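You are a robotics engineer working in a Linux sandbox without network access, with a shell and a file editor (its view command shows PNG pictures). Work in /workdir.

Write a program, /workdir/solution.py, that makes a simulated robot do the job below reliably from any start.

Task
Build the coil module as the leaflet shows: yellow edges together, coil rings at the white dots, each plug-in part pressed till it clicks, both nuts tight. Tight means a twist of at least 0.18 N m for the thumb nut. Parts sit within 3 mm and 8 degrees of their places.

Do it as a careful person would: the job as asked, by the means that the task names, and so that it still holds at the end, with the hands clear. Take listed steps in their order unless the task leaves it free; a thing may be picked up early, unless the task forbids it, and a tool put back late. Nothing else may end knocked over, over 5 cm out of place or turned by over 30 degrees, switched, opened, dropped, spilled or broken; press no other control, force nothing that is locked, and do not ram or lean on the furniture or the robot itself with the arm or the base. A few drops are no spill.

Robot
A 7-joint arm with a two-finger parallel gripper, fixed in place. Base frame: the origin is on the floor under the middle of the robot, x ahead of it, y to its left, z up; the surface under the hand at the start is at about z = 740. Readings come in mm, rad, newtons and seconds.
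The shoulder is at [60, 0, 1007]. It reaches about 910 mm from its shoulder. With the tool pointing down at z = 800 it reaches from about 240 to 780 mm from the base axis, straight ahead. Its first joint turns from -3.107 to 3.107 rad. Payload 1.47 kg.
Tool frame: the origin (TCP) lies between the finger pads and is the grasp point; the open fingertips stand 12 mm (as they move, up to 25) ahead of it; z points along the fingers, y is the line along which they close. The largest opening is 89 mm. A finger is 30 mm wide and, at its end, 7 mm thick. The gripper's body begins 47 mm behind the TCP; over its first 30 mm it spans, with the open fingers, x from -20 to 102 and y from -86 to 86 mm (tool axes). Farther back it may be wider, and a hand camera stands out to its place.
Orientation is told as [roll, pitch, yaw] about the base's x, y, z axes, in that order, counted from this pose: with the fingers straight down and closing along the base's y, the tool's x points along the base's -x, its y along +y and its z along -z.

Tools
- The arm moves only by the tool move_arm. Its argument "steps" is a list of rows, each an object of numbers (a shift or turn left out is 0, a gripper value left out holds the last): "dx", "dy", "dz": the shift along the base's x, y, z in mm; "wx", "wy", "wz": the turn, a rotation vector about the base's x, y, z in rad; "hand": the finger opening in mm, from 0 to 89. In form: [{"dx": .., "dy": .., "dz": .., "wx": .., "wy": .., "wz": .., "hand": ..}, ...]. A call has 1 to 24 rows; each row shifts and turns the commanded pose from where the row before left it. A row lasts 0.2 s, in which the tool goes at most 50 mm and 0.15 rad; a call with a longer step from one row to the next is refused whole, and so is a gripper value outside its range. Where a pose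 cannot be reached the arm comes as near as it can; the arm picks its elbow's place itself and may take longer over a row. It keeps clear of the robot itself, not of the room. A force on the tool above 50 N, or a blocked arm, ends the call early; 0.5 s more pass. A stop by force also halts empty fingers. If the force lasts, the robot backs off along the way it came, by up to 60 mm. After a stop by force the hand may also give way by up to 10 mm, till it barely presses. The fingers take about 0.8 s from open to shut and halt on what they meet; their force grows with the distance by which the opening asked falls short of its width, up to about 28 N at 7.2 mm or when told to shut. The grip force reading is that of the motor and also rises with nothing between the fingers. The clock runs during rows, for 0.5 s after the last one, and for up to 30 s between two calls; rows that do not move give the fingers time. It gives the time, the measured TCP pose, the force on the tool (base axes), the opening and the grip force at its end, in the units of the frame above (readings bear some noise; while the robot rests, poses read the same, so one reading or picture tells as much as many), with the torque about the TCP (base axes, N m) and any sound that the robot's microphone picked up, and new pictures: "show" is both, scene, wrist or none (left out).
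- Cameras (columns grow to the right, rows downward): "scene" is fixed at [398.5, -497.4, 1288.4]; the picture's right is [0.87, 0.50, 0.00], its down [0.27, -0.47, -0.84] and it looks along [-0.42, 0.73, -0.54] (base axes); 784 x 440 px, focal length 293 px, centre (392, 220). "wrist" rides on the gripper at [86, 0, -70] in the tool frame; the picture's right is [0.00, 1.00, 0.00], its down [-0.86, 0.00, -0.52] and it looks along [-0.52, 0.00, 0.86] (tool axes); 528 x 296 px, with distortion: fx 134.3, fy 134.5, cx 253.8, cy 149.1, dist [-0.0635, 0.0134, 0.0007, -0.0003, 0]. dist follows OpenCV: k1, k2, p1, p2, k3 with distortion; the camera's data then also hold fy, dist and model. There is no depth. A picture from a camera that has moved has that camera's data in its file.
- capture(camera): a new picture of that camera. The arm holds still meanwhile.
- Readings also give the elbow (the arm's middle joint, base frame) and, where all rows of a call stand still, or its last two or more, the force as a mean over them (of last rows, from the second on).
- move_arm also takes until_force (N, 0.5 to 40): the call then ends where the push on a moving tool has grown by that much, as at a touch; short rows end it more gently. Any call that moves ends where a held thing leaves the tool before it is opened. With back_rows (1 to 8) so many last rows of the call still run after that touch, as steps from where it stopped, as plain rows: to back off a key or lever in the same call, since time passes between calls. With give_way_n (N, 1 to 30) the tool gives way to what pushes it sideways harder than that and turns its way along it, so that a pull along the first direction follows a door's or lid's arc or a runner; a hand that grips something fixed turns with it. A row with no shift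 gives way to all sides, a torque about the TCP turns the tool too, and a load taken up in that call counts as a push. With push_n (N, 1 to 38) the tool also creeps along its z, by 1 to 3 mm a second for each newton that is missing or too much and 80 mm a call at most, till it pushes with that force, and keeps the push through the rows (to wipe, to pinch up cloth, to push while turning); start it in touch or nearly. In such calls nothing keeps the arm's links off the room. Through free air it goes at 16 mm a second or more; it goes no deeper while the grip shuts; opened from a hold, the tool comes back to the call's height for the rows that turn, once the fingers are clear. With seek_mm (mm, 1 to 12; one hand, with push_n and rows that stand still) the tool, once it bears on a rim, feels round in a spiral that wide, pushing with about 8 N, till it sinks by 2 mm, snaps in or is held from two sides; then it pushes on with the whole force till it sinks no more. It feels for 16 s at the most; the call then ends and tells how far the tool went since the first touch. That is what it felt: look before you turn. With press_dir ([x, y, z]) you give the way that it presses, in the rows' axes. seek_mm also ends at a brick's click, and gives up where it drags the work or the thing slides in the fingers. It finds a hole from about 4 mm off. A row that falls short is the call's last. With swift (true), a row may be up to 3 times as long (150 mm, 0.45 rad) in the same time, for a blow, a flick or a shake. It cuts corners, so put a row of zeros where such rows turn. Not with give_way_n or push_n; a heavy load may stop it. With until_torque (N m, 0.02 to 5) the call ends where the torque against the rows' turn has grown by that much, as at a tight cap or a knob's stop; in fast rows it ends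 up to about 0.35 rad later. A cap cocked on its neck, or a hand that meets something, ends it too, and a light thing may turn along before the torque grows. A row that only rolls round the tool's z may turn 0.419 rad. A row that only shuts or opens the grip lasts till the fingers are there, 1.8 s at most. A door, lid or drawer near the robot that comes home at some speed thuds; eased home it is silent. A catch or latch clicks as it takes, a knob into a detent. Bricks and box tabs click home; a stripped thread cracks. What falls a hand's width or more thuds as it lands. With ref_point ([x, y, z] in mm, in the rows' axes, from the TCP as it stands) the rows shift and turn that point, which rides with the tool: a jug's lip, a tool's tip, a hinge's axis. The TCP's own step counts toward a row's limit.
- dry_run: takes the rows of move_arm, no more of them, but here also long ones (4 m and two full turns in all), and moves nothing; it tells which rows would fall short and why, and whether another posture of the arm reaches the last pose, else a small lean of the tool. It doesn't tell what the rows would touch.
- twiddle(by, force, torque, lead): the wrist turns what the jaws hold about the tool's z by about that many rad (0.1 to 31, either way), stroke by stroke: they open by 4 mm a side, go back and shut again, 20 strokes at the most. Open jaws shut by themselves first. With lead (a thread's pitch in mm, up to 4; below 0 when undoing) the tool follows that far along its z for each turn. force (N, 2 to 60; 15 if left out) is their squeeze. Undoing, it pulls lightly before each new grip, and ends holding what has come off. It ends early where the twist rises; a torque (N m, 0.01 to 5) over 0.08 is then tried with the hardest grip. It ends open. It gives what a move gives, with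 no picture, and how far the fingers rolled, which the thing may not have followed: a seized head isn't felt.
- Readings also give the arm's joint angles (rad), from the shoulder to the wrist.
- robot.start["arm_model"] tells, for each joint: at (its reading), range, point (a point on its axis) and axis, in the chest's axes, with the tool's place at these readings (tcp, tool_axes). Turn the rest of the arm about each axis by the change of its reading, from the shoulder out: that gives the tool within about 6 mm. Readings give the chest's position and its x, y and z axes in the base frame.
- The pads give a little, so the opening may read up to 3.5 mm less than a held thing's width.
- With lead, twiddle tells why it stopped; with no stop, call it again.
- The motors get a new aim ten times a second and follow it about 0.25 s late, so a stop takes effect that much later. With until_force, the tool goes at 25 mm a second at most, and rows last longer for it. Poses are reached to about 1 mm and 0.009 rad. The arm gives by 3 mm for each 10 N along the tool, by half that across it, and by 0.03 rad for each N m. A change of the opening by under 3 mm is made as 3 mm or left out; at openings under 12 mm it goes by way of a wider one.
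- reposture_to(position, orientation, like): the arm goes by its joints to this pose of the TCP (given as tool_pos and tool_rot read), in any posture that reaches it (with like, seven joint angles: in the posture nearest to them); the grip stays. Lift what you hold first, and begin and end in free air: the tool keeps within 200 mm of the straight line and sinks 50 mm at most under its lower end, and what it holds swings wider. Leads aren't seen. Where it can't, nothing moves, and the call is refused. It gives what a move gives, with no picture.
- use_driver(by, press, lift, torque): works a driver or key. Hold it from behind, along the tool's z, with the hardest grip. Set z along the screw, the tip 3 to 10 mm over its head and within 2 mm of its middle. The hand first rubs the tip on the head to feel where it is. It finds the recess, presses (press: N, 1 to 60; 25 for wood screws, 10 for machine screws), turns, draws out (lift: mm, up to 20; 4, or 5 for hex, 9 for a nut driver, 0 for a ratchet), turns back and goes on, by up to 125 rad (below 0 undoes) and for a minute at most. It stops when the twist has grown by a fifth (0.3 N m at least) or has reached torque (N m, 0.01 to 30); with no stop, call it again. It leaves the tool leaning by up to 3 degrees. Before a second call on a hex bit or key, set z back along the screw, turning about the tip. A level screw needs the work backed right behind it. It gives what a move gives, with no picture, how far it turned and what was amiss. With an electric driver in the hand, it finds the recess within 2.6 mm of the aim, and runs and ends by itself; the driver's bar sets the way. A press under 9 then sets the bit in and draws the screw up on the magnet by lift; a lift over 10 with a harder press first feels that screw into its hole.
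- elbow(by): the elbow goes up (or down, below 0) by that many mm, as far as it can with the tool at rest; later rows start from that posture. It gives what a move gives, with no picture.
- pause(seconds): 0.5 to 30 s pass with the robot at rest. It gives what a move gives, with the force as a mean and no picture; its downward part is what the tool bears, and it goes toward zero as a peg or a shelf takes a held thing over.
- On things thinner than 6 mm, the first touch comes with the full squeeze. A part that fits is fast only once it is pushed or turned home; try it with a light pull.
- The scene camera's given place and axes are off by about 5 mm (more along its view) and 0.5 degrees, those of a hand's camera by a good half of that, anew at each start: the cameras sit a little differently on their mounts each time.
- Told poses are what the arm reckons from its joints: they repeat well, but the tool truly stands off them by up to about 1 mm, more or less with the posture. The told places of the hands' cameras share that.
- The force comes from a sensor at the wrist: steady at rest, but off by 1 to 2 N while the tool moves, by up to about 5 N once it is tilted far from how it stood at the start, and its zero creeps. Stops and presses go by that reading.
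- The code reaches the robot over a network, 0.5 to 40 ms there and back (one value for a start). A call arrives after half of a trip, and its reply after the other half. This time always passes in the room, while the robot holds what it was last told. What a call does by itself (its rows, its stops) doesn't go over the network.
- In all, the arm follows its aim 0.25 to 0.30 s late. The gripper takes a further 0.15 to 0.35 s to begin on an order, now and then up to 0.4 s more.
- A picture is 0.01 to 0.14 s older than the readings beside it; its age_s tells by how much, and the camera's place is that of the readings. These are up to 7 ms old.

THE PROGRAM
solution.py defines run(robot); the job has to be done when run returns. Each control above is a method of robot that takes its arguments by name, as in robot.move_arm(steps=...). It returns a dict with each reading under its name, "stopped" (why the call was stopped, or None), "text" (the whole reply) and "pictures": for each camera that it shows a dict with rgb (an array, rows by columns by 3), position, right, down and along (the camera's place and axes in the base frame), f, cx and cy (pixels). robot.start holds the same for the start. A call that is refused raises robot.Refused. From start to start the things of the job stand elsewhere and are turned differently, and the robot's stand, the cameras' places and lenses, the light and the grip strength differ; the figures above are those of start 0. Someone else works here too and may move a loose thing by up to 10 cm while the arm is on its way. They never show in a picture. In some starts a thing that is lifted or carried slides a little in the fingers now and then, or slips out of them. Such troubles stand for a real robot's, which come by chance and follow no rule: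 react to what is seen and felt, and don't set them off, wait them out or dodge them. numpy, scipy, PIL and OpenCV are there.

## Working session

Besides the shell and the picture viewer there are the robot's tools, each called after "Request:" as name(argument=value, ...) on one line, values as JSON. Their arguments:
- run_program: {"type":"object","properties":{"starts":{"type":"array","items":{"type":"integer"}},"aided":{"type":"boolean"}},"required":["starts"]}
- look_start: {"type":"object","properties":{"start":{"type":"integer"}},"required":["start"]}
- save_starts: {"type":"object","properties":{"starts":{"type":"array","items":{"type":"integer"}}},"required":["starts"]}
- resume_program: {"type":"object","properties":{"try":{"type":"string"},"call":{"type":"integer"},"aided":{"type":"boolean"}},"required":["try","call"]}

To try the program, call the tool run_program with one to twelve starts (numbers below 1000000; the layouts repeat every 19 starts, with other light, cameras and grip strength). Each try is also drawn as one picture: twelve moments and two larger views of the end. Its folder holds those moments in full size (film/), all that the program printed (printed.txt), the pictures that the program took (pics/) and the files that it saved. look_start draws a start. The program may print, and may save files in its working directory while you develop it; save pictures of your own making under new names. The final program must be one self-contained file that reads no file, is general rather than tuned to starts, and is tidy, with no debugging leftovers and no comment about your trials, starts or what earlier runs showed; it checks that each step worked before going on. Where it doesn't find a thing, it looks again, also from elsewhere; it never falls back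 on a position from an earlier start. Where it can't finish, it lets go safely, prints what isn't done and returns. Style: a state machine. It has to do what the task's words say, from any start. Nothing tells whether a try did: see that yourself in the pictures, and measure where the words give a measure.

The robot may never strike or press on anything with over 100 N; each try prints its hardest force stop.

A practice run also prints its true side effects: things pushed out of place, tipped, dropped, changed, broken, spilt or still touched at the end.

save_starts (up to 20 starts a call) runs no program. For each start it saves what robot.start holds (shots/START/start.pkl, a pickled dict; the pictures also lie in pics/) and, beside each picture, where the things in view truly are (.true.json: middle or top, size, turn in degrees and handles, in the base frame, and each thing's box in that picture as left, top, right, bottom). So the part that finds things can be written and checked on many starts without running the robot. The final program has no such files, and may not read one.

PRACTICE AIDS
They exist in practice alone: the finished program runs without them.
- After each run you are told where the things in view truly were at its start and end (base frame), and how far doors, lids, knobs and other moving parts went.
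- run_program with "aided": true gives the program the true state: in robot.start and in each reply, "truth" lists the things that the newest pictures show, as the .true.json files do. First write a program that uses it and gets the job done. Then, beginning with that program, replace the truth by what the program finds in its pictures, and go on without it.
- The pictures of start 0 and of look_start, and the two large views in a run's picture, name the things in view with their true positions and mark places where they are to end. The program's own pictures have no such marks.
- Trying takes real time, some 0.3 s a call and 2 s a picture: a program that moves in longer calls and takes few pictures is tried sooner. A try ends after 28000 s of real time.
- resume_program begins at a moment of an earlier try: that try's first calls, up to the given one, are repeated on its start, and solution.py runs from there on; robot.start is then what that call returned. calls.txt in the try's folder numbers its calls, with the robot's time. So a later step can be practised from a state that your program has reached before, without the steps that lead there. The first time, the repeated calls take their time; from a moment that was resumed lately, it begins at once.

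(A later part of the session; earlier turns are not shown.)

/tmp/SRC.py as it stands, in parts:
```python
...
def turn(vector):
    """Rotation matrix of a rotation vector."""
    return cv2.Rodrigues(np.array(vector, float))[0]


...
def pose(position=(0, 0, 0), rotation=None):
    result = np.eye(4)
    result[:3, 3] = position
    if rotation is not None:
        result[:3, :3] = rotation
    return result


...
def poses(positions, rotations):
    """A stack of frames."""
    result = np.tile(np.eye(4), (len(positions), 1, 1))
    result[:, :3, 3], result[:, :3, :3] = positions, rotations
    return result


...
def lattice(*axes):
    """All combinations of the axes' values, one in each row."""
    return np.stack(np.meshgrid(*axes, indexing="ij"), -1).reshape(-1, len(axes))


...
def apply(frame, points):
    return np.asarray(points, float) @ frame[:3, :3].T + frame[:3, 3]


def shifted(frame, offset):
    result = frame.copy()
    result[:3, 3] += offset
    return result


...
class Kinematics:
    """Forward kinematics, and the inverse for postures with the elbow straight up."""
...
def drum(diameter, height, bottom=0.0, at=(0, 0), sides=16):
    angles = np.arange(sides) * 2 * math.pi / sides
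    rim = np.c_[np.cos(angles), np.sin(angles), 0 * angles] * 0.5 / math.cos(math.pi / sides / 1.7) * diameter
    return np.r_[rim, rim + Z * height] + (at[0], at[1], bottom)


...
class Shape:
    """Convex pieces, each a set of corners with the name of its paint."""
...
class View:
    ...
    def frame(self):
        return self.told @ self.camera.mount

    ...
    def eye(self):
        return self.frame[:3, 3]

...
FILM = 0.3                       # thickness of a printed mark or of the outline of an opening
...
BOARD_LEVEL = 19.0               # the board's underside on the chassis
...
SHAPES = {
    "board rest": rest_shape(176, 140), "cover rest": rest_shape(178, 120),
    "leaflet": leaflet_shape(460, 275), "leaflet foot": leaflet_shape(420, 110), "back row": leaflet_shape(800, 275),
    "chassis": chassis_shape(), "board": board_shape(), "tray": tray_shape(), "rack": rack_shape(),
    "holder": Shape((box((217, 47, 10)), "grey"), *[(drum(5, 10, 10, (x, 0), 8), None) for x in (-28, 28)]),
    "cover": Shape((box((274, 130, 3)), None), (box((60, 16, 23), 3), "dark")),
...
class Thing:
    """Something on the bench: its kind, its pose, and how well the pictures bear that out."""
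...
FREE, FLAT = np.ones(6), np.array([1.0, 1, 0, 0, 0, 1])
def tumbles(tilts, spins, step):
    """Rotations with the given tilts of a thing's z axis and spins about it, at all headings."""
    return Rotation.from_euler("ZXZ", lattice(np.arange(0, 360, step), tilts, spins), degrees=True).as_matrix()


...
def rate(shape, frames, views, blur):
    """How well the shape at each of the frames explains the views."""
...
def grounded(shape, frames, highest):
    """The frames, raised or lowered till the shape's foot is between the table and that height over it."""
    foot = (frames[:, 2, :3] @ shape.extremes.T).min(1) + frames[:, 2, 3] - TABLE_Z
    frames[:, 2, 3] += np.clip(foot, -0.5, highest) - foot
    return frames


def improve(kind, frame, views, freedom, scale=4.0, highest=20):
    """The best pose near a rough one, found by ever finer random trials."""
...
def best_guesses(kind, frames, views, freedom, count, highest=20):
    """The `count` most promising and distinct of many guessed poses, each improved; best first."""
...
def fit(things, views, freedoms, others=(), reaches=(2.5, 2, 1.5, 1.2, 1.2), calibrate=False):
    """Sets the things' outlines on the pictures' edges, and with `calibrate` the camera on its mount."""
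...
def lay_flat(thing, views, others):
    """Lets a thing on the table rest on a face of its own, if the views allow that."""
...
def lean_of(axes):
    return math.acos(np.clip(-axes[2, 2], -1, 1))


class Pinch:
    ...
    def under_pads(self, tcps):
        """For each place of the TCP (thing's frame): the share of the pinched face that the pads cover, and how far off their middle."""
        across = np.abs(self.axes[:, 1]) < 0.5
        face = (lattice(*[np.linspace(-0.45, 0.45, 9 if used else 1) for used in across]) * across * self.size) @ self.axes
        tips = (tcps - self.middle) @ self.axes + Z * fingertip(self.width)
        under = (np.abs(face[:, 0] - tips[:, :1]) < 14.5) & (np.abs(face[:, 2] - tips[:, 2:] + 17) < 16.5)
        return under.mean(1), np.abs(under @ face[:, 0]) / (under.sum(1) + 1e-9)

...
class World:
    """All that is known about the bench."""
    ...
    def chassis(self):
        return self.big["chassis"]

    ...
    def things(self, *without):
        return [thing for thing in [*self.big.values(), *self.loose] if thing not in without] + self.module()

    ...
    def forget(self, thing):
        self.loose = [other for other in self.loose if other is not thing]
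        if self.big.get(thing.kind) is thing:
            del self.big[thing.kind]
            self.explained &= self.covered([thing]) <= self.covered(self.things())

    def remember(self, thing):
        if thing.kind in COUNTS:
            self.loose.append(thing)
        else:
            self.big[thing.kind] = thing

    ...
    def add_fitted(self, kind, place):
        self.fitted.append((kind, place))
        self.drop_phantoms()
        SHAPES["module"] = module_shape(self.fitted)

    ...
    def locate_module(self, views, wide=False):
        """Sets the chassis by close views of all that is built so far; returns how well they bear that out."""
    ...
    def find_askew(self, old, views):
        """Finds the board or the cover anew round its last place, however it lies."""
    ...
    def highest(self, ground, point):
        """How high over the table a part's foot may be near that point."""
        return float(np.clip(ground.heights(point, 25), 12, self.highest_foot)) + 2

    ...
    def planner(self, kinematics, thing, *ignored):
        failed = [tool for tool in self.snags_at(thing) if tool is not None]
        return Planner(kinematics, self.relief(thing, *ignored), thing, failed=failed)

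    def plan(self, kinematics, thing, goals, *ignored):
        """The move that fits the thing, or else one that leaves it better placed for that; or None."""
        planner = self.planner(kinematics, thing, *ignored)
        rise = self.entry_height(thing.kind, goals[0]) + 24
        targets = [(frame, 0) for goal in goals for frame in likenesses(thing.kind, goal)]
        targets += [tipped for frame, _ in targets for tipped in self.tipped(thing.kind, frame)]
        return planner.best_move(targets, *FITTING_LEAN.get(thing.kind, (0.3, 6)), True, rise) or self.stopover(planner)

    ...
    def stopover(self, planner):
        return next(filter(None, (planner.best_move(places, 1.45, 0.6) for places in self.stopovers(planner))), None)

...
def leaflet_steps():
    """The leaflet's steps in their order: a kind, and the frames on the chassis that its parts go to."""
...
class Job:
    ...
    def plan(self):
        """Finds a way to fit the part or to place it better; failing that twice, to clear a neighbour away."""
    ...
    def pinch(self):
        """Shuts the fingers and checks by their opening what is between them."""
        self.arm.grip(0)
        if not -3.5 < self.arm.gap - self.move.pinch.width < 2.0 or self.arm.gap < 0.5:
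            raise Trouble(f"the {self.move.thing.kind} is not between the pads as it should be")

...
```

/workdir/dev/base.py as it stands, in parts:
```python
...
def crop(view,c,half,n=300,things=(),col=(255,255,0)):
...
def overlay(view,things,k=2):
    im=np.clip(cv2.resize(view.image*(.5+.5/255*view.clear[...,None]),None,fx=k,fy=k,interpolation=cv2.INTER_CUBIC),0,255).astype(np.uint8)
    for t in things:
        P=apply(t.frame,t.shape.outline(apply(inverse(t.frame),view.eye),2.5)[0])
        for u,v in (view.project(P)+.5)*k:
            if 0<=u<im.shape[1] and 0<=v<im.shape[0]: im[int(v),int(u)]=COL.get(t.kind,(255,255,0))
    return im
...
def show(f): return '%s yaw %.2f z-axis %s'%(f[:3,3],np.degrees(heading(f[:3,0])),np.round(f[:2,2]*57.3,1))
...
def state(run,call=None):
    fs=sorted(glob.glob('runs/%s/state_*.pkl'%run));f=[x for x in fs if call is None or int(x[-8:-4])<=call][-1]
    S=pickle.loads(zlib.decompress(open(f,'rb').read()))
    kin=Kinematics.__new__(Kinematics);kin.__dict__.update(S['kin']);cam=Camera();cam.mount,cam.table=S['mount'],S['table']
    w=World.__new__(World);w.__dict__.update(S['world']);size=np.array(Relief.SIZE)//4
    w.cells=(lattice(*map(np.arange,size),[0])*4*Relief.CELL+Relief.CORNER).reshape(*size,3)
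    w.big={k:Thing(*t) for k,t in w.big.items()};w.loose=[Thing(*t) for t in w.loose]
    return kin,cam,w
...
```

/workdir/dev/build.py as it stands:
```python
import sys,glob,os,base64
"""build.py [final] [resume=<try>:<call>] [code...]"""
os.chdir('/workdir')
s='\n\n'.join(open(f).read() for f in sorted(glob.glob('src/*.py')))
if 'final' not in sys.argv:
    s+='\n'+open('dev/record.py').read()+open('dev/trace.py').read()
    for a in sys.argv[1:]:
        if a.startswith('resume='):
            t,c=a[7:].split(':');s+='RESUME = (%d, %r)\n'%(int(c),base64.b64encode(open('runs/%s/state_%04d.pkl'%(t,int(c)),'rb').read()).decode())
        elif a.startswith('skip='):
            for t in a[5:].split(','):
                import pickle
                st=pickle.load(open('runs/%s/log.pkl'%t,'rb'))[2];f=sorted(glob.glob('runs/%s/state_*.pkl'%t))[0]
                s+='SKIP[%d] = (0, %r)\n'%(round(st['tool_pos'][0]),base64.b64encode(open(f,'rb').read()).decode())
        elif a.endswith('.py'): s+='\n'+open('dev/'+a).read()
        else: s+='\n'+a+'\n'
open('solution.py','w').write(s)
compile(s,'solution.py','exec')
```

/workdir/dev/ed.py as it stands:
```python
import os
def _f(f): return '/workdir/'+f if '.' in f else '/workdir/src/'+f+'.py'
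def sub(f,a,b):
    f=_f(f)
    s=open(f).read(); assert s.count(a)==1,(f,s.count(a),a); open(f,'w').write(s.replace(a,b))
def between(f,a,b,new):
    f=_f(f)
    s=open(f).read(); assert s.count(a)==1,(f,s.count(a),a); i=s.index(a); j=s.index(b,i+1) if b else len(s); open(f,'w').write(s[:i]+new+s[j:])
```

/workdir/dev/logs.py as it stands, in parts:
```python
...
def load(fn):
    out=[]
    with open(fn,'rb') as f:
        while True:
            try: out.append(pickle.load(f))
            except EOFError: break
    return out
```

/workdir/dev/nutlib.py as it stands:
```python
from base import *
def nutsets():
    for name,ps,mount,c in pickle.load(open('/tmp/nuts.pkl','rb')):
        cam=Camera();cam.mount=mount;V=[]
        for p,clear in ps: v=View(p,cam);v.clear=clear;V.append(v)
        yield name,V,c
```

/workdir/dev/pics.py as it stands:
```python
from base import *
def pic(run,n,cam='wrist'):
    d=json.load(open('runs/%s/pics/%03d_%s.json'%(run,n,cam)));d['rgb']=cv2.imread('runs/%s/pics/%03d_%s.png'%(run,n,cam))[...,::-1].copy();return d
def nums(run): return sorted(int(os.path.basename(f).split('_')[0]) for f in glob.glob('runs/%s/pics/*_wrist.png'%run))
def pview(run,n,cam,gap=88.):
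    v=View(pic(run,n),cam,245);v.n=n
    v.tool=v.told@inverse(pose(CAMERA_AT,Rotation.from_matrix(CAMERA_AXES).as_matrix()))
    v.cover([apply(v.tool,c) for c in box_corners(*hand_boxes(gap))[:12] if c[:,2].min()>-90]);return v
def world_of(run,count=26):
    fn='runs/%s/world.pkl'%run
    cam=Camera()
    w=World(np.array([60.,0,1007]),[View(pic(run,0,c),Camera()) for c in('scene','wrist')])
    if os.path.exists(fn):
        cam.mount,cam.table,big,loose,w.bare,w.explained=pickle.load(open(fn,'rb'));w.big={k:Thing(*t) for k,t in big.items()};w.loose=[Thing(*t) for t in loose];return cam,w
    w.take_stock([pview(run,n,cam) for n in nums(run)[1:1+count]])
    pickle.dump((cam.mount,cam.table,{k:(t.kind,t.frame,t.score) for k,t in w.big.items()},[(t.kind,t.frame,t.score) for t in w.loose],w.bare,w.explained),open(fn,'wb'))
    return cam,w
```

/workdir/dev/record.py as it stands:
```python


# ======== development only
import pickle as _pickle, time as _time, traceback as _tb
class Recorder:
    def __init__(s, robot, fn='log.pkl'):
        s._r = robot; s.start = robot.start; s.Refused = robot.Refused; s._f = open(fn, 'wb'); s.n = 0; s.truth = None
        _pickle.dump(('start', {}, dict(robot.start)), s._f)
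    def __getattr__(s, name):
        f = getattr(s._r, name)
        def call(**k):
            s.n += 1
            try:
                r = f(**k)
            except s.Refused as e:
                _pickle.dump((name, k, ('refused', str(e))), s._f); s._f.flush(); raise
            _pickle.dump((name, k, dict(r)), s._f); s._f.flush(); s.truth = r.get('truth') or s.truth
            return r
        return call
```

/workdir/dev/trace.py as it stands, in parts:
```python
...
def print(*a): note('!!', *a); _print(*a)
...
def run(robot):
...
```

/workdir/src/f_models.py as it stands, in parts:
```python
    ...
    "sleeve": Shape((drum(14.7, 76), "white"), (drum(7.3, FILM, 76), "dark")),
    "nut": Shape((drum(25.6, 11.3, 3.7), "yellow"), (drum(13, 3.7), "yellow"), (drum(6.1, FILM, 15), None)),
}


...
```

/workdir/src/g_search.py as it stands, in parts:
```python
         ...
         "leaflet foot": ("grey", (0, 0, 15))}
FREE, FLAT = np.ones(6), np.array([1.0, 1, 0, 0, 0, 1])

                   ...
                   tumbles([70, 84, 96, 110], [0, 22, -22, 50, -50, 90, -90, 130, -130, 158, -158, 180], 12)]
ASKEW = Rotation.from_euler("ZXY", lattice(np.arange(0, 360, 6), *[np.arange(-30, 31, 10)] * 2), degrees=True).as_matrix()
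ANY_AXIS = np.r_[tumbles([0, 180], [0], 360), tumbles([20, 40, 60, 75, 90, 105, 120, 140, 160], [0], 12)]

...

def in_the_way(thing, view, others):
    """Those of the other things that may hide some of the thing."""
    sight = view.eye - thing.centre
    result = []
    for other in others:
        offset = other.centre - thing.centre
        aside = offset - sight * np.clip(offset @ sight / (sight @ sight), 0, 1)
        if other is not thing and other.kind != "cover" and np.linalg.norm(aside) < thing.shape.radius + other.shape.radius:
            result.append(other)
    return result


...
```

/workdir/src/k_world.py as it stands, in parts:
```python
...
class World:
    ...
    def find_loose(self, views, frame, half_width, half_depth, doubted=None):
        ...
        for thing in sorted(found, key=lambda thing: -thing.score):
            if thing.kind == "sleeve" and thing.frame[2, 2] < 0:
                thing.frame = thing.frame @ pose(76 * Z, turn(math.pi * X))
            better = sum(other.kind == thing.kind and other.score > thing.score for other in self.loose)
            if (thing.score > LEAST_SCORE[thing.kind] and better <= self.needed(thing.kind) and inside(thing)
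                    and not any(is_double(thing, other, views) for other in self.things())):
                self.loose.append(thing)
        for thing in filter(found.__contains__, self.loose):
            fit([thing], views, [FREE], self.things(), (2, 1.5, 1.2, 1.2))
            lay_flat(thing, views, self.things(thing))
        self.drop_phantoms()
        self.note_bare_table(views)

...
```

View /tmp/z.png

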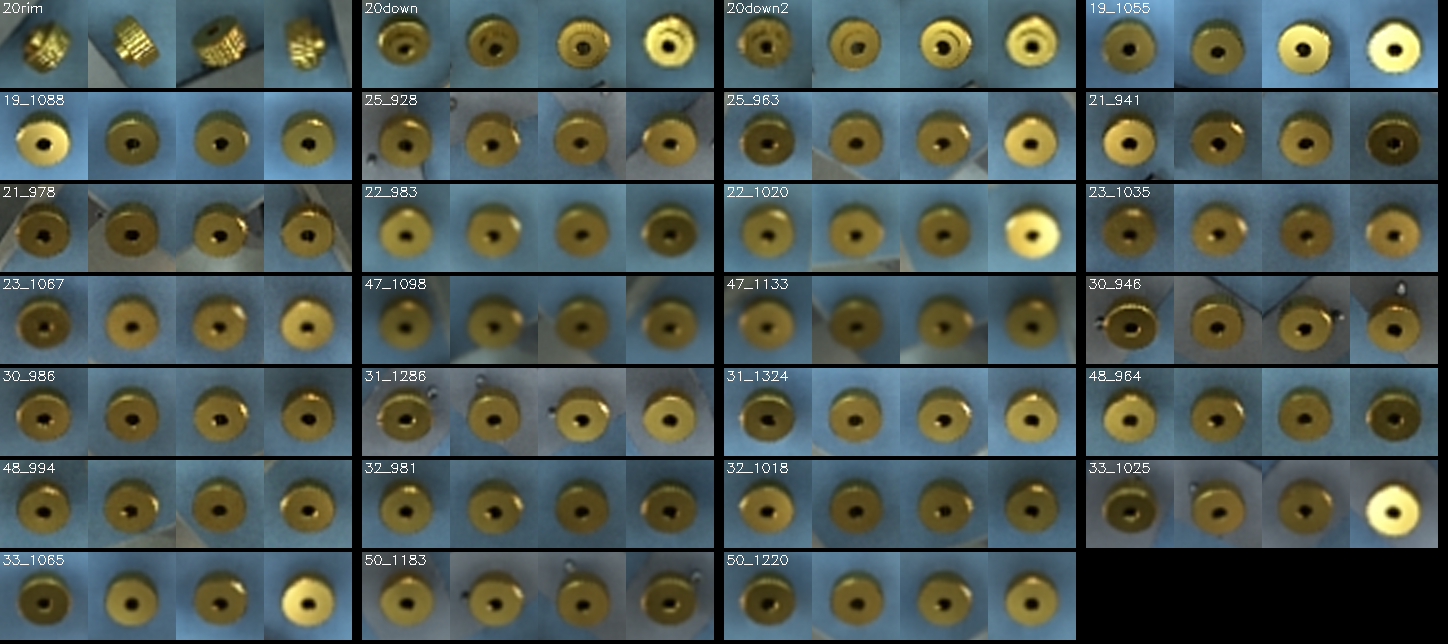

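```bash
cd /workdir/dev; export OMP_NUM_THREADS=1; cat > x.py <<'EOF'
from nutlib import *
def variant(name):
    body=[(drum(25.6,11.3,3.7),"yellow"),(drum(13,3.7),"yellow")]
    if name=='A': return Shape(*body,(drum(6.1,FILM,15),None))
    if name=='B': return Shape(*body,(drum(6.1,FILM,15),'dark'),(drum(6.1,FILM,-FILM),'dark'),probes=80)
    if name=='C': return Shape(*body,(drum(6.1,FILM,15),'black'),(drum(6.1,FILM,-FILM),'black'),probes=80)
S={k:variant(k) for k in sys.argv[1]}
for name,V,c in list(nutsets())[:int(sys.argv[2])]:
    out=[]
    for k,sh in S.items():
        SHAPES['nut']=sh;r=[]
        for R in (np.eye(3)[None],turn(math.pi*X)[None],tumbles([90],[0],20)):
            g=poses(c-R@sh.middle,R);g=grounded(sh,g,12)
            g=g[rate(sh,g,V,2).argmax()]
            t=improve('nut',g,V,FREE,2.5,12)
            r.append('%.2f/%3.0f/%4.1f'%(t.score,np.degrees(np.arccos(t.frame[2,2])),apply(t.frame,sh.extremes)[:,2].min()-740))
        out.append(k+' '+' '.join(r))
    print('%-8s'%name,' | '.join(out))
EOF
time python x.py ABC 14
```

```text
20rim    A 0.46/ 10/ 1.3 0.43/172/ 3.3 0.54/ 92/-0.2 | B 0.38/ 19/-0.5 0.35/169/ 3.2 0.49/ 93/-0.5 | C 0.38/ 19/-0.5 0.35/169/ 3.2 0.51/ 92/-0.5
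20down   A 0.69/  2/-0.5 0.68/176/-0.5 0.58/ 27/-0.1 | B 0.60/  4/-0.5 0.62/178/-0.5 0.49/ 42/-0.5 | C 0.60/  4/-0.5 0.62/178/-0.5 0.49/ 39/-0.5
20down2  A 0.73/  0/-0.5 0.72/177/-0.5 0.59/150/ 0.8 | B 0.62/  1/-0.5 0.63/180/-0.5 0.43/ 85/-0.5 | C 0.62/  1/-0.5 0.63/180/-0.5 0.44/ 84/-0.5
19_1055  A 0.80/  3/-0.5 0.67/177/ 2.2 0.63/ 18/ 1.7 | B 0.71/  2/-0.5 0.58/177/ 1.0 0.55/ 31/ 1.8 | C 0.71/  2/-0.5 0.59/177/ 1.0 0.45/ 89/-0.5
19_1088  A 0.79/  2/-0.5 0.68/177/ 3.0 0.54/ 87/-0.5 | B 0.71/  3/-0.5 0.57/178/ 1.9 0.46/ 90/-0.5 | C 0.71/  3/-0.5 0.57/178/ 1.9 0.45/ 90/-0.5
25_928   A 0.75/  2/ 9.2 0.65/174/12.0 0.59/ 36/ 7.4 | B 0.66/  2/ 8.9 0.54/179/12.0 0.48/ 50/ 6.0 | C 0.66/  2/ 8.9 0.55/179/12.0 0.46/ 57/ 5.5
25_963   A 0.81/  2/-0.5 0.68/175/ 2.5 0.53/ 86/-0.5 | B 0.71/  2/-0.5 0.58/178/ 1.9 0.56/ 26/ 0.6 | C 0.71/  2/-0.5 0.58/178/ 1.9 0.44/ 80/-0.5
21_941   A 0.78/  1/-0.5 0.65/176/ 2.6 0.49/ 93/-0.5 | B 0.68/  1/-0.5 0.56/177/ 1.8 0.52/ 34/ 1.3 | C 0.68/  1/-0.5 0.56/177/ 1.8 0.51/ 37/ 1.4
21_978   A 0.74/  2/-0.5 0.64/178/ 2.5 0.44/ 80/-0.4 | B 0.65/  2/-0.5 0.53/178/ 1.9 0.40/ 75/-0.5 | C 0.65/  2/-0.5 0.53/178/ 1.9 0.39/ 77/-0.5
22_983   A 0.77/  1/-0.5 0.67/175/ 1.8 0.52/ 84/-0.5 | B 0.68/  2/-0.5 0.58/179/ 0.7 0.51/ 33/ 1.0 | C 0.68/  2/-0.5 0.58/179/ 0.7 0.51/ 27/ 2.1
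22_1020  A 0.78/  1/-0.5 0.67/176/ 2.1 0.54/ 94/-0.5 | B 0.70/  3/-0.5 0.58/179/ 1.4 0.46/ 88/-0.5 | C 0.70/  3/-0.5 0.58/179/ 1.4 0.47/ 90/-0.5
23_1035  A 0.77/  1/-0.5 0.64/178/ 2.9 0.62/162/ 0.4 | B 0.68/  1/-0.5 0.55/178/ 1.4 0.52/173/ 2.3 | C 0.68/  1/-0.5 0.55/178/ 1.4 0.55/178/ 2.0
23_1067  A 0.78/  3/-0.5 0.67/172/ 1.6 0.65/167/ 1.0 | B 0.69/  1/-0.5 0.58/178/ 1.3 0.58/ 28/ 0.1 | C 0.69/  1/-0.5 0.58/178/ 1.3 0.62/ 20/-0.5
47_1098  A 0.71/  3/-0.5 0.62/176/ 2.2 0.63/ 21/-0.2 | B 0.63/  3/-0.5 0.53/179/ 1.3 0.40/ 57/ 0.3 | C 0.63/  3/-0.5 0.53/179/ 1.3 0.43/ 80/-0.5
real	0m21.786s
user	0m19.639s
sys	0m2.671s
```

```bash
cd /workdir/dev; export OMP_NUM_THREADS=1; cat > x.py <<'EOF'
from nutlib import *
SHAPES['wheel']=Shape((drum(25.6,11.3,3.7),"yellow"))
SHAPES['bore']=Shape((drum(6.1,FILM,15),'dark'))
MOVE=np.array([1.,1,1,0,0,0])
for name,V,c in list(nutsets())[1:]:
    g=grounded(SHAPES['nut'],pose(c-SHAPES['nut'].middle)[None],12)[0]
    t=improve('nut',g,V,FLAT,2.5,12)
    out=[]
    for dz in (0,-2.5):
        a,b=Thing('wheel',shifted(t.frame,Z*dz)),Thing('bore',t.frame.copy())
        fit([a,b],V,[MOVE,MOVE],(),(2.5,2,1.5,1.2,1.2))
        out.append('wheel %5.1f bore %5.1f diff %4.1f'%(a.frame[2,3]-740,b.frame[2,3]-740,(b.frame-a.frame)[2,3]))
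    print('%-8s'%name,' | '.join(out),(b.frame-a.frame)[:2,3])
EOF
time python x.py
```

```text
20down   wheel   0.9 bore  -0.3 diff -1.2 | wheel  -3.6 bore  -0.3 diff  3.3 [0.25 0.04]
20down2  wheel  -4.0 bore  -0.5 diff  3.5 | wheel  -4.2 bore  -0.5 diff  3.7 [-0.06  0.09]
19_1055  wheel  -0.4 bore  -0.6 diff -0.2 | wheel  -0.4 bore  -0.6 diff -0.2 [-0.   -0.01]
19_1088  wheel  -0.1 bore  -0.6 diff -0.5 | wheel  -0.1 bore  -0.6 diff -0.5 [-0.01  0.06]
25_928   wheel  10.1 bore   9.4 diff -0.6 | wheel  10.0 bore   9.4 diff -0.6 [-0.04 -0.25]
25_963   wheel  -0.0 bore  -0.3 diff -0.3 | wheel  -0.0 bore  -0.3 diff -0.3 [ 0.14 -0.05]
21_941   wheel  -0.5 bore  -1.0 diff -0.6 | wheel  -0.5 bore  -1.0 diff -0.6 [ 0.01 -0.1 ]
21_978   wheel  -0.4 bore  -1.0 diff -0.6 | wheel  -0.4 bore  -1.0 diff -0.6 [ 0.06 -0.07]
22_983   wheel  -0.8 bore  -0.1 diff  0.7 | wheel  -0.8 bore  -0.1 diff  0.7 [0.17 0.05]
22_1020  wheel  -0.5 bore  -0.4 diff  0.1 | wheel  -0.5 bore  -0.4 diff  0.1 [-0.01 -0.28]
23_1035  wheel  -0.2 bore  -0.2 diff -0.0 | wheel  -0.2 bore  -0.2 diff -0.0 [-0.02  0.01]
23_1067  wheel  -0.4 bore   0.2 diff  0.7 | wheel  -0.4 bore   0.2 diff  0.7 [ 0.18 -0.19]
47_1098  wheel  -0.4 bore   0.1 diff  0.5 | wheel  -0.4 bore   0.1 diff  0.5 [0.14 0.08]
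47_1133  wheel  -0.5 bore  -0.1 diff  0.4 | wheel  -0.5 bore  -0.1 diff  0.4 [0.1  0.24]
30_946   wheel   9.8 bore   9.4 diff -0.4 | wheel   9.8 bore   9.4 diff -0.4 [ 0.06 -0.12]
30_986   wheel  -0.2 bore  -0.5 diff -0.3 | wheel  -0.2 bore  -0.5 diff -0.3 [0.01 0.  ]
31_1286  wheel  10.6 bore  10.6 diff -0.1 | wheel  10.6 bore  10.6 diff -0.1 [ 0.25 -0.05]
31_1324  wheel   0.8 bore   0.6 diff -0.2 | wheel   0.8 bore   0.6 diff -0.2 [0.22 0.  ]
48_964   wheel  -0.0 bore  -0.4 diff -0.4 | wheel  -0.0 bore  -0.4 diff -0.4 [ 0.03 -0.04]
48_994   wheel  -0.1 bore  -0.3 diff -0.2 | wheel  -0.1 bore  -0.3 diff -0.2 [ 0.09 -0.13]
32_981   wheel  -0.1 bore  -0.2 diff -0.2 | wheel  -0.0 bore  -0.2 diff -0.2 [ 0.2  -0.07]
32_1018  wheel  -0.3 bore  -0.3 diff -0.0 | wheel  -0.3 bore  -0.3 diff  0.0 [0.01 0.04]
33_1025  wheel  10.7 bore  10.7 diff -0.1 | wheel  10.7 bore  10.7 diff -0.1 [ 0.78 -0.29]
33_1065  wheel   0.0 bore   0.3 diff  0.3 | wheel   0.0 bore   0.3 diff  0.3 [ 0.01 -0.08]
50_1183  wheel  10.1 bore  10.2 diff  0.1 | wheel  10.1 bore  10.2 diff  0.1 [ 0.14 -0.09]
50_1220  wheel   0.1 bore   0.4 diff  0.3 | wheel   0.1 bore   0.4 diff  0.4 [ 0.06 -0.2 ]
real	0m22.738s
user	0m17.557s
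sys	0m5.444s
```

```bash
cd /workdir; cp -r src old/src_030; cd dev; export OMP_NUM_THREADS=1; cat > e.py <<'EOF'
from ed import *
sub('f_models','''    "nut": Shape((drum(25.6, 11.3, 3.7), "yellow"), (drum(13, 3.7), "yellow"), (drum(6.1, FILM, 15), None)),
''','''    "nut": Shape((drum(25.6, 11.3, 3.7), "yellow"), (drum(13, 3.7), "yellow"), (drum(6.1, FILM, 15), None)),
    "nut's wheel": Shape((drum(25.6, 11.3, 3.7), "yellow")), "nut's bore": Shape((drum(6.1, FILM, 15), "dark")),
''')
sub('g_search','FREE, FLAT = np.ones(6), np.array([1.0, 1, 0, 0, 0, 1])','FREE, FLAT, UNTURNED = np.ones(6), np.array([1.0, 1, 0, 0, 0, 1]), np.array([1.0, 1, 1, 0, 0, 0])')
sub('g_search','''ASKEW = Rotation.from_euler("ZXY", lattice(np.arange(0, 360, 6), *[np.arange(-30, 31, 10)] * 2), degrees=True).as_matrix()
''','''ASKEW = Rotation.from_euler("ZYX", lattice(np.arange(0, 360, 6), np.arange(-30, 31, 10), np.arange(-70, 71, 10)), degrees=True).as_matrix()
ON_RIM = tumbles([90], [0], 15)
''')
sub('g_search','''def in_the_way(''','''def rest_nut(nut, views, highest):
    """Lets the nut stand on its rim or lie flat, if that suits the views better."""
    rivals = best_guesses("nut", poses(nut.centre - ON_RIM @ nut.shape.middle, ON_RIM), views, FREE, 4, highest)
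    rivals.append(improve("nut", pose(nut.centre - nut.shape.middle), views, FREE, 2.5, highest))
    best = max([nut, *rivals], key=lambda thing: thing.score)
    nut.frame, nut.score = best.frame, best.score


def face_nut(nut, views):
    """Tells which way up a flat nut lies: with the collar on top, the bore's mouth stands higher than the wheel."""
    upright = pose(nut.centre - nut.shape.middle)
    bore = Thing("nut's bore", upright)
    fit([bore], views, [UNTURNED])
    wheel = Thing("nut's wheel", shifted(bore.frame, -2.3 * Z))
    fit([wheel], views, [UNTURNED])
    if bore.frame[2, 3] - wheel.frame[2, 3] > 2:
        nut.frame = pose(wheel.frame[:3, 3] + 18.7 * Z, turn(math.pi * X))
    elif nut.frame[2, 2] < 0:
        nut.frame = wheel.frame


def in_the_way(''')
sub('k_world','''            fit([thing], views, [FREE], self.things(), (2, 1.5, 1.2, 1.2))
            lay_flat(thing, views, self.things(thing))
''','''            if thing.kind == "nut":
                rest_nut(thing, views, self.highest(ground, thing.centre))
            fit([thing], views, [FREE], self.things(), (2, 1.5, 1.2, 1.2))
            lay_flat(thing, views, self.things(thing))
            if thing.kind == "nut" and abs(thing.frame[2, 2]) > 0.98:
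                face_nut(thing, views)
''')
EOF
python e.py; cat > x.py <<'EOF'
from nutlib import *
for name,V,c in list(nutsets())[:9]:
    out=[]
    for R in (np.eye(3),turn(math.pi*X),turn(.6*X)):
        t=improve('nut',pose(c-R@SHAPES['nut'].middle,R),V,FREE,2.5,14)
        rest_nut(t,V,14);fit([t],V,[FREE],(),(2,1.5,1.2,1.2));lay_flat(t,V,[])
        if abs(t.frame[2,2])>.98: face_nut(t,V)
        out.append('%.2f %s %s'%(t.score,t.frame[:3,2],(t.centre-(0,0,740)).round(1)))
    print('%-8s'%name,' | '.join(out))
    if name=='20rim':
        for r in best_guesses("nut", poses(t.centre - ON_RIM @ t.shape.middle, ON_RIM), V, FREE, 6, 14): print('    ',round(r.score,3),r.frame[:3,2])
        cv2.imwrite('/tmp/z.png',np.hstack([crop(v,t.centre,22,300,[t]) for v in V])[...,::-1])
EOF
cat > y.py <<'EOF'
from pics import *
cam,w=world_of('030_start34')
V=[pview('030_start34',n,cam) for n in (118,121,123)]
old=w.big['board'];w.forget(old);old=Thing('board',w.chassis.frame@pose((0,10,10)));w.remember(old)
t0=time.time();w.find_askew(old,V);b=w.big.get('board');print(time.time()-t0,b and (b.score,b.centre,show(b.frame),np.degrees(np.arccos(b.frame[2,2]))))
kin=state('029_start43',893)[0]
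m=w.plan(kin,b,[w.chassis.frame@pose(BOARD_LEVEL*Z)])
print(m and (m.final,m.pinch.width,m.cost,np.degrees(lean_of(b.frame@m.hold)),np.degrees(lean_of(m.target@m.hold)),m.hold[:3,3],show(m.target)),time.time()-t0)
cv2.imwrite('/tmp/m.png',np.hstack([overlay(v,[b],1) for v in V])[...,::-1])
EOF
(python x.py > /tmp/x.out 2>&1 & python y.py; wait); cat /tmp/x.out; python -c "
import cv2,numpy as np
a,b=cv2.imread('/tmp/z.png'),cv2.imread('/tmp/m.png');cv2.imwrite('/tmp/z.png',np.vstack([np.pad(a,((0,0),(0,b.shape[1]-a.shape[1]),(0,0))),b]))"
```

```text
4.243404388427734 (np.float64(0.5125319387269753), array([338.61, 543.63, 809.56]), '[329.45 534.49 798.54] yaw -44.87 z-axis [30.9 30.8]', np.float64(49.56374510706894))
(True, 20.0, np.float64(3.3276436913371996), np.float64(4.5704103556566364), np.float64(45.00000000008107), array([ 0.  , -7.77, 31.6 ]), '[299.85 494.68 759.  ] yaw -44.73 z-axis [ 0. -0.]') 4.658599138259888
20rim    0.52 [0.69 0.72 0.  ] [299.6 371.9  12.1] | 0.54 [0.69 0.72 0.  ] [299.6 371.9  12.1] | 0.55 [0.69 0.72 0.  ] [299.6 371.9  12.1]
     0.532 [ 0.71  0.7  -0.06]
     0.486 [ 0.81  0.57 -0.13]
     0.482 [-0.71 -0.69  0.15]
     0.453 [0.1  0.19 0.98]
     0.443 [ 0.07 -0.41 -0.91]
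     0.441 [-0.08 -0.18 -0.98]
20down   0.70 [ 0. -0. -1.] [350.1 334.3   7.2] | 0.69 [ 0. -0. -1.] [350.1 334.3   7.2] | 0.70 [ 0. -0. -1.] [350.1 334.3   7.2]
20down2  0.73 [ 0. -0. -1.] [350.2 334.1   6.8] | 0.73 [ 0. -0. -1.] [350.2 334.1   6.8] | 0.73 [ 0. -0. -1.] [350.2 334.1   6.8]
19_1055  0.80 [-0.  0.  1.] [449.5 241.3   7.2] | 0.81 [-0.  0.  1.] [449.6 241.4   7.3] | 0.79 [-0.  0.  1.] [449.6 241.4   7.2]
19_1088  0.81 [ 0. -0.  1.] [226.8 379.8   7.5] | 0.79 [ 0. -0.  1.] [226.8 379.8   7.5] | 0.79 [-0. -0.  1.] [226.8 379.8   7.4]
25_928   0.75 [-0.02 -0.01  1.  ] [267.3 356.4  17.5] | 0.75 [-0.02  0.    1.  ] [267.4 356.4  17.5] | 0.76 [-0.02 -0.    1.  ] [267.3 356.4  17.4]
25_963   0.81 [-0.  0.  1.] [311.  208.4   7.5] | 0.81 [-0.  0.  1.] [311.  208.4   7.5] | 0.80 [-0.  0.  1.] [311.  208.4   7.5]
21_941   0.78 [-0.  0.  1.] [397.6 169.5   7.2] | 0.77 [-0.  0.  1.] [397.6 169.6   7.2] | 0.77 [-0.  0.  1.] [397.5 169.5   7.2]
21_978   0.75 [-0.  0.  1.] [267.2 224.5   7.2] | 0.73 [-0. -0.  1.] [267.1 224.5   7.2] | 0.75 [-0. -0.  1.] [267.1 224.5   7.2]
```

View /tmp/z.png

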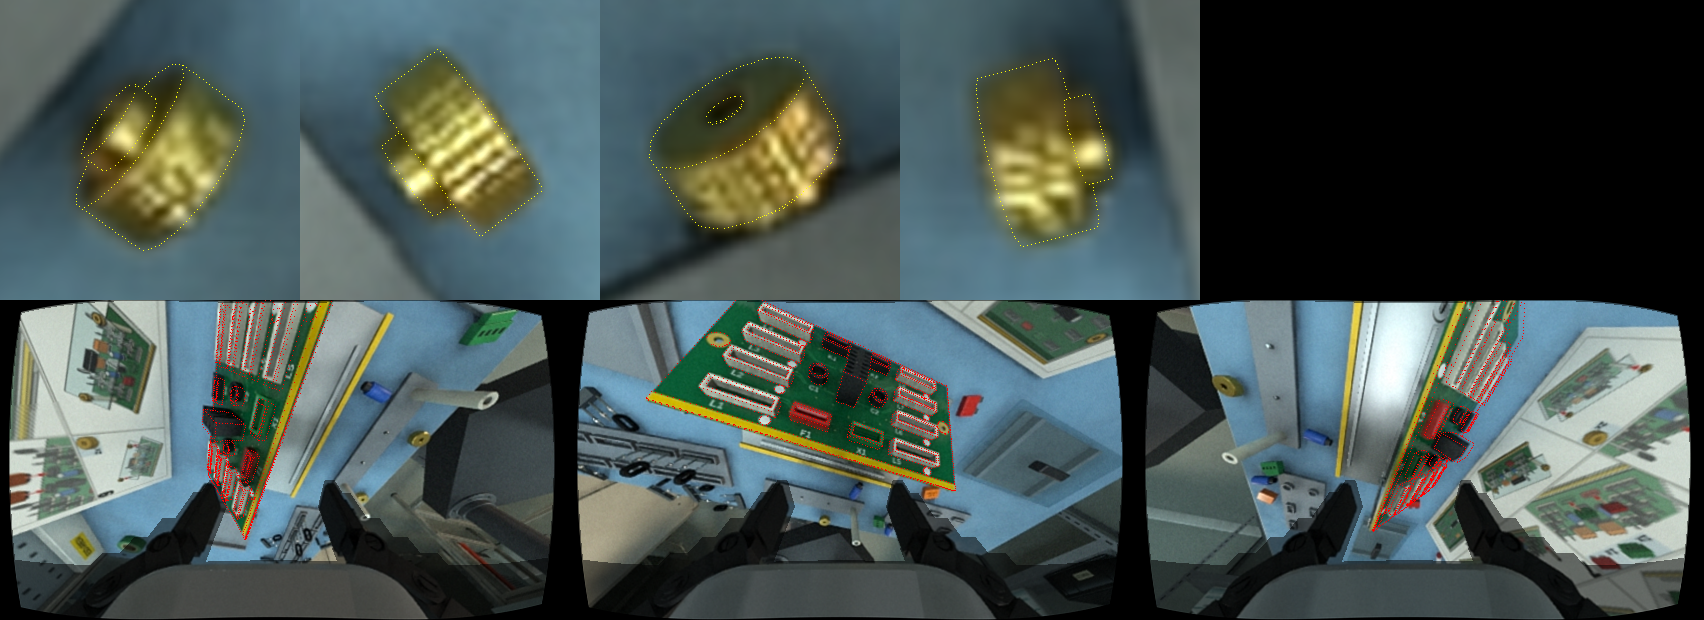

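Request:
save_starts(starts=[20,34])

```text
shots/20: start.pkl, pics/000_scene.true.json, pics/000_wrist.true.json
shots/34: start.pkl, pics/000_scene.true.json, pics/000_wrist.true.json
```

```bash
cd /workdir/dev; export OMP_NUM_THREADS=1; sed -n 1,13p trace.py; sed -n 88,98p trace.py; cat > x.py <<'EOF'
from pics import *
cam,w=world_of('030_start20')
kin=Kinematics(pickle.load(open('shots/20/start.pkl','rb')))
w.loose=[t for t in w.loose if t.kind=='nut'][:0]
for k in ('board','cover'): w.forget(w.big[k])
for k,ps in leaflet_steps():
    for p in ps[:1 if k=='nut' else 9]: w.add_fitted(k,p)
goals=[w.chassis.frame@leaflet_steps()[-1][1][1]]
sh=SHAPES['nut']
for R,c in ((turn(Z*math.radians(136))@turn(math.pi/2*X),(299.6,371.9,752.6)),(turn(math.pi*X),(350.1,334.3,747.5))):
    t=Thing('nut',pose(c-R@sh.middle,R),1.0);print('from',t.frame[:3,2])
    for i in range(4):
        w.loose=[t];t0=time.time();m=w.plan(kin,t,goals)
        if m is None: print('  none');break
        print('  ',m.final,'w',m.pinch.width,m.opening,m.release,'c %.1f lean %.0f>%.0f'%(m.cost,np.degrees(lean_of(m.thing.frame@m.hold)),np.degrees(lean_of(m.target@m.hold))),'share %.2f'%m.pinch.under_pads(m.hold[None,:3,3])[0][0],m.target[:3,3],m.target[:3,2],'%.0fs'%(time.time()-t0))
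        if m.final: break
        t=Thing('nut',m.target,1.0)
EOF
python x.py
```

```text
import base64 as _b64, zlib as _zlib, sys as _sys
_LOG = open('trace.txt', 'w')
_print = print
def note(*a): _print(*a, file=_LOG, flush=True)
def print(*a): note('!!', *a); _print(*a)
np.set_printoptions(precision=1, suppress=True, linewidth=200)
def _plain(t): return (t.kind, t.frame, float(t.score))
def _state(job):
    w = dict(job.world.__dict__); w.pop('cells')
    w['big'] = {k: _plain(t) for k, t in w['big'].items()}; w['loose'] = [_plain(t) for t in w['loose']]
    return dict(world=w, mount=job.arm.camera.mount, table=job.arm.camera.table, kin=job.arm.kinematics.__dict__,
                part=job.part and _plain(job.part))
def SETUP(job): pass
RESUME = None
SKIP = {}
LIMIT = 7
class _Halt(Exception): pass
def run(robot):
    rec = Recorder(robot)
    RESUME = globals()['RESUME'] or SKIP.get(round(robot.start['tool_pos'][0]))
    if RESUME:
        job = _restore(rec, _pickle.loads(_zlib.decompress(_b64.b64decode(RESUME[1])))); _instrument(job, rec, RESUME[0]); SETUP(job); first = job.choose
    else:
from [0.69 0.72 0.  ]
   False w 26.0 38.0 38.0 c 1.4 lean 8>8 share 0.89 [373.26 299.75 752.89] [ 0. -1.  0.] 7s
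   False w 26.0 38.0 38.0 c 2.4 lean 23>68 share 0.94 [632.06 101.18 740.  ] [0. 0. 1.] 12s
   True w 26.0 38.0 38.0 c 0.0 lean 0>0 share 1.00 [459.24 400.34 843.  ] [-0.  0.  1.] 0s
from [ 0. -0. -1.]
   False w 26.0 34.0 38.0 c 4.0 lean 60>30 share 0.25 [375.88 284.91 752.89] [-0.34  0.94  0.  ] 91s
   False w 26.0 38.0 38.0 c 0.1 lean 0>0 share 1.00 [366.4  269.59 752.89] [ 0.34 -0.94  0.  ] 17s
   False w 26.0 38.0 38.0 c 1.7 lean 23>68 share 0.94 [632.06 101.18 740.  ] [0. 0. 1.] 10s
   True w 26.0 38.0 38.0 c 0.0 lean 0>0 share 1.00 [459.24 400.34 843.  ] [-0.  0.  1.] 0s
```

```bash
cd /workdir/dev; export OMP_NUM_THREADS=1; cat > x.py <<'EOF'
from pics import *
def save(run,call,cam,w):
    kin=Kinematics(pickle.load(open('shots/%s/start.pkl'%run[9:],'rb')))
    d=dict(w.__dict__);d.pop('cells');pl=lambda t:(t.kind,t.frame,float(t.score))
    d['big']={k:pl(t) for k,t in d['big'].items()};d['loose']=[pl(t) for t in d['loose']];d['shoulder']=kin.shoulder
    open('runs/%s/state_%04d.pkl'%(run,call),'wb').write(zlib.compress(pickle.dumps(dict(world=d,mount=cam.mount,table=cam.table,kin=kin.__dict__,part=None))))
cam,w=world_of('030_start34');w.locate_module([pview('030_start34',n,cam) for n in (84,86,89)],wide=True);print(show(w.chassis.frame),show(cam.mount))
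w.forget(w.big['board']);w.remember(Thing('board',w.chassis.frame@pose((0,10,10))));save('030_start34',96,cam,w)
cam,w=world_of('030_start20');print(show(w.chassis.frame),show(cam.mount));save('030_start20',68,cam,w)
EOF
python x.py; sed -n 62,72p ../runs/030_start20/calls.txt | tr '\n' ';'; cat > t_nut.py <<'EOF'
def SETUP(job):
    w = job.world; job.steps = leaflet_steps()[-1:]
    w.snags += [(np.array([127, 413, 747.]), None)] * 4
    def plan(kin, thing, goals, *ig):
        if thing.frame[2, 2] > 0.9: raise _Halt
        return w.stopover(w.planner(kin, thing))
    World.plan = lambda self, *a: plan(*a)
EOF
cd ..; grep -n "STOP" dev/trace.py dev/record.py | head -3; python dev/build.py resume=030_start34:96 "STOP=lambda job: len(job.world.fitted)>0"
```

```text
[299.65 495.13 740.19] yaw -44.84 z-axis [0. 0.] [ 1.    1.76 -2.56] yaw -0.20 z-axis [ 0.3 -0.2]
[371.24 487.7  740.  ] yaw -44.79 z-axis [-0.  0.] [-1.92  3.91  0.19] yaw 0.38 z-axis [ 0.1 -0.2]
62 107.3 s capture;63 112.5 s move_arm;64 112.6 s capture;65 117.8 s move_arm;66 117.8 s capture;67 122.1 s move_arm;68 122.2 s capture;69 127.4 s move_arm;70 127.4 s capture;71 132.9 s move_arm;72 132.9 s capture;dev/trace.py:39:                    if STOP(job): return None
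dev/trace.py:87:def STOP(job): return False
```

Request:
resume_program(try="030_start34", call=96)

```text
start 34: the program ran to its end; ended at 274 s after 49 calls; force stops 0; side effects: none; picture: runs/032_start34/film.png
truly, at the start (base frame, mm): module chassis middle [301.0, 491.0, 796.0], turned -45.0 degrees; circuit board middle [143.0, 800.0, 770.0], turned 36.0 degrees; spacer sleeve middle [115.0, 428.0, 788.0], turned -45.0 degrees; spacer sleeve middle [241.0, 300.0, 788.0], turned -45.0 degrees; guard cover middle [587.0, 271.0, 772.0], turned -47.0 degrees; plug-in coil middle [-151.0, 630.0, 754.0], turned 112.0 degrees; plug-in coil middle [-86.0, 524.0, 746.0], turned 88.0 degrees; plug-in coil middle [-30.0, 484.0, 747.0], turned 65.0 degrees; plug-in coil middle [-5.0, 446.0, 747.0], turned -121.0 degrees; plug-in coil middle [-117.0, 728.0, 747.0], turned -99.0 degrees; plug-in coil middle [-13.0, 658.0, 747.0], turned -2.0 degrees; plug-in coil middle [9.0, 587.0, 783.0], turned -39.0 degrees; plug-in coil middle [57.0, 547.0, 783.0], turned -39.0 degrees; capacitor middle [294.0, 184.0, 749.0], turned 63.0 degrees; capacitor middle [271.0, 351.0, 749.0], turned 40.0 degrees; relay middle [410.0, 269.0, 746.0], turned 163.0 degrees
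truly, at the end (base frame, mm): module chassis middle [301.0, 491.0, 796.0], turned -45.0 degrees; circuit board middle [301.0, 492.0, 776.0], turned -45.0 degrees; spacer sleeve middle [115.0, 428.0, 788.0], turned -45.0 degrees; spacer sleeve middle [241.0, 300.0, 788.0], turned -45.0 degrees; guard cover middle [587.0, 271.0, 772.0], turned -47.0 degrees; plug-in coil middle [-86.0, 524.0, 746.0], turned 88.0 degrees; plug-in coil middle [-30.0, 484.0, 747.0], turned 65.0 degrees; plug-in coil middle [-5.0, 446.0, 747.0], turned -121.0 degrees; plug-in coil middle [-117.0, 728.0, 747.0], turned -99.0 degrees; plug-in coil middle [-13.0, 658.0, 747.0], turned -2.0 degrees; plug-in coil middle [9.0, 587.0, 783.0], turned -39.0 degrees; plug-in coil middle [57.0, 547.0, 783.0], turned -39.0 degrees; capacitor middle [294.0, 184.0, 749.0], turned 63.0 degrees; capacitor middle [271.0, 351.0, 749.0], turned 40.0 degrees; relay middle [410.0, 269.0, 746.0], turned 163.0 degrees; relay middle [330.0, 139.0, 746.0], turned -156.0 degrees
the board is not where it was
```

```bash
cd /workdir; cut -c1-230 runs/032_start34/trace.txt; python - <<'EOF'
import pickle,zlib,glob
for f in sorted(glob.glob('runs/032_start34/state*')):
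    S=pickle.loads(zlib.decompress(open(f,'rb').read()));print(S['world']['big']['chassis'][1][:3,3])
import json
print([(t['name'],t['middle']) for t in json.load(open('shots/34/pics/000_wrist.true.json')) if 'chassis' in t['name']] if isinstance(json.load(open('shots/34/pics/000_wrist.true.json')),list) else str(json.load(open('shots/34/pics/000_wrist.true.json')))[:400])
EOF
python dev/build.py resume=030_start20:68 t_nut.py
```

```text
[96 t=175 r=0] choose
[96 t=175 r=0] inspect
!! the board is not where it was
    board 0.00 at [306.7 502.2 767.2] tilt 0 
[102 t=188 r=17] choose
[102 t=188 r=17] inspect
    board 0.52 at [341.  544.  811.4] tilt 51 
[109 t=206 r=35] plan
    FIT board w20 o32/32 lean 6>45 c3.3 hold [ 0.  -7.8 31.6]
[109 t=206 r=35] pick
      113 {'until_force': 6} F[ 0.4 -0.1  1.5] gap 32.0   
      114 0.0 F[0.9 0.5 0.4] gap 20.0   
[115 t=221 r=49] carry
      in_hand by 1 [-2.6 -0.   3.6] [0.  1.2 0. ]
[127 t=234 r=66] thread
      128 {'until_force': 5} F[-0.1 -0.1  0. ] gap 20.0 left 93.9 off [0.1 0.6]  #4: touch was asked; the commanded pose now lies on the row's line, as far along as the tool got 
      129 {'until_force': 5} F[-0.2 -0.6  0.4] gap 20.0 left 93.9 off [-0.1  0.4]  #3: touch was asked; the commanded pose now lies on the row's line, as far along as the tool got 
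      130 {'push_n': 8, 'seek_mm': 4} F[-0.5  0.3  0.2] gap 20.0 left 80.8 off [ 3.4 -2.7]  #3: it sank and bears again, or is held from two sides; the commanded pose is now the measured one the tool went since the first touch: [3
      131 {'until_force': 5} F[-0.4 -0.1  0.2] gap 20.0 left 80.8 off [ 3.4 -2.8]  #2: touch was asked; the commanded pose now lies on the row's line, as far along as the tool got 
      132 {'push_n': 8, 'seek_mm': 4} F[-0.7  0.7 -1.3] gap 20.0 left 1.3 off [ 2.3 -2.4]   the tool went since the first touch: [-1.9, 0.8, -79.6]
      133 {'until_force': 5} F[ 0.   0.7 -2.2] gap 20.0 left 0.1 off [ 2.5 -2.4]  #2: touch was asked; the commanded pose now lies on the row's line, as far along as the tool got 
      134 32.0 F[0.1 0.6 0.1] gap 31.7 left 0.4 off [ 2.6 -2.3]   
[135 t=257 r=97] verify
      seating 2.5 0.45
[136 t=257 r=99] count_in
[136 t=257 r=99] look_under
    rest None
END 165 MB 19 s cpu 1
[299.65123372 495.13079725 740.1893444 ]
[299.65123372 495.13079725 740.1893444 ]
[299.65123372 495.13079725 740.1893444 ]
{'time_s': 0.0, 'things': [{'name': 'module chassis', 'centre': [301.0, 491.0, 796.0], 'size': [290.0, 174.0, 113.0], 'yaw': -45.0, 'tilt': 0, 'foot_top_z': [740.0, 853.0], 'box': [315, -15, 507, 131]}, {'name': 'circuit board', 'centre': [143.0, 800.0, 770.0], 'size': [270.0, 150.0, 34.0], 'yaw': 36.0, 'tilt': 6, 'foot_top_z': [740.0, 800.0], 'box': [483, -126, 744, 76]}, {'name': 'spacer sleeve'
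```

Request:
resume_program(try="030_start20", call=68)

```text
start 20: the program ran to its end; ended at 200 s after 42 calls; force stops 0; side effects: none; picture: runs/033_start20/film.png
truly, at the start (base frame, mm): module chassis middle [371.0, 488.0, 796.0], turned -45.0 degrees; circuit board middle [166.0, 732.0, 776.0], turned -45.0 degrees; spacer sleeve middle [172.0, 443.0, 788.0], turned -45.0 degrees; spacer sleeve middle [300.0, 317.0, 788.0], turned -45.0 degrees; guard cover middle [608.0, 265.0, 772.0], turned -43.0 degrees; plug-in coil middle [-91.0, 610.0, 747.0], turned 146.0 degrees; plug-in coil middle [20.0, 594.0, 783.0], turned -45.0 degrees; plug-in coil middle [-9.0, 526.0, 747.0], turned -48.0 degrees; plug-in coil middle [64.0, 492.0, 753.0], turned 51.0 degrees; plug-in coil middle [10.0, 672.0, 783.0], turned -45.0 degrees; plug-in coil middle [85.0, 660.0, 752.0], turned -43.0 degrees; plug-in coil middle [98.0, 584.0, 783.0], turned -45.0 degrees; plug-in coil middle [142.0, 540.0, 783.0], turned -45.0 degrees; capacitor middle [509.0, 78.0, 749.0], turned 175.0 degrees; capacitor middle [373.0, 150.0, 749.0], turned -27.0 degrees; relay middle [648.0, 419.0, 746.0], turned -180.0 degrees
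truly, at the end (base frame, mm): module chassis middle [371.0, 488.0, 796.0], turned -45.0 degrees; circuit board middle [166.0, 732.0, 776.0], turned -45.0 degrees; spacer sleeve middle [172.0, 443.0, 788.0], turned -45.0 degrees; spacer sleeve middle [300.0, 317.0, 788.0], turned -45.0 degrees; guard cover middle [608.0, 265.0, 772.0], turned -43.0 degrees; plug-in coil middle [-91.0, 610.0, 747.0], turned 146.0 degrees; plug-in coil middle [20.0, 594.0, 783.0], turned -45.0 degrees; plug-in coil middle [-9.0, 526.0, 747.0], turned -48.0 degrees; plug-in coil middle [64.0, 492.0, 753.0], turned 51.0 degrees; plug-in coil middle [10.0, 672.0, 783.0], turned -45.0 degrees; plug-in coil middle [85.0, 660.0, 752.0], turned -43.0 degrees; plug-in coil middle [98.0, 584.0, 783.0], turned -45.0 degrees; plug-in coil middle [142.0, 540.0, 783.0], turned -45.0 degrees; capacitor middle [509.0, 78.0, 749.0], turned 175.0 degrees; capacitor middle [373.0, 150.0, 749.0], turned -27.0 degrees; relay middle [648.0, 419.0, 746.0], turned -180.0 degrees
```

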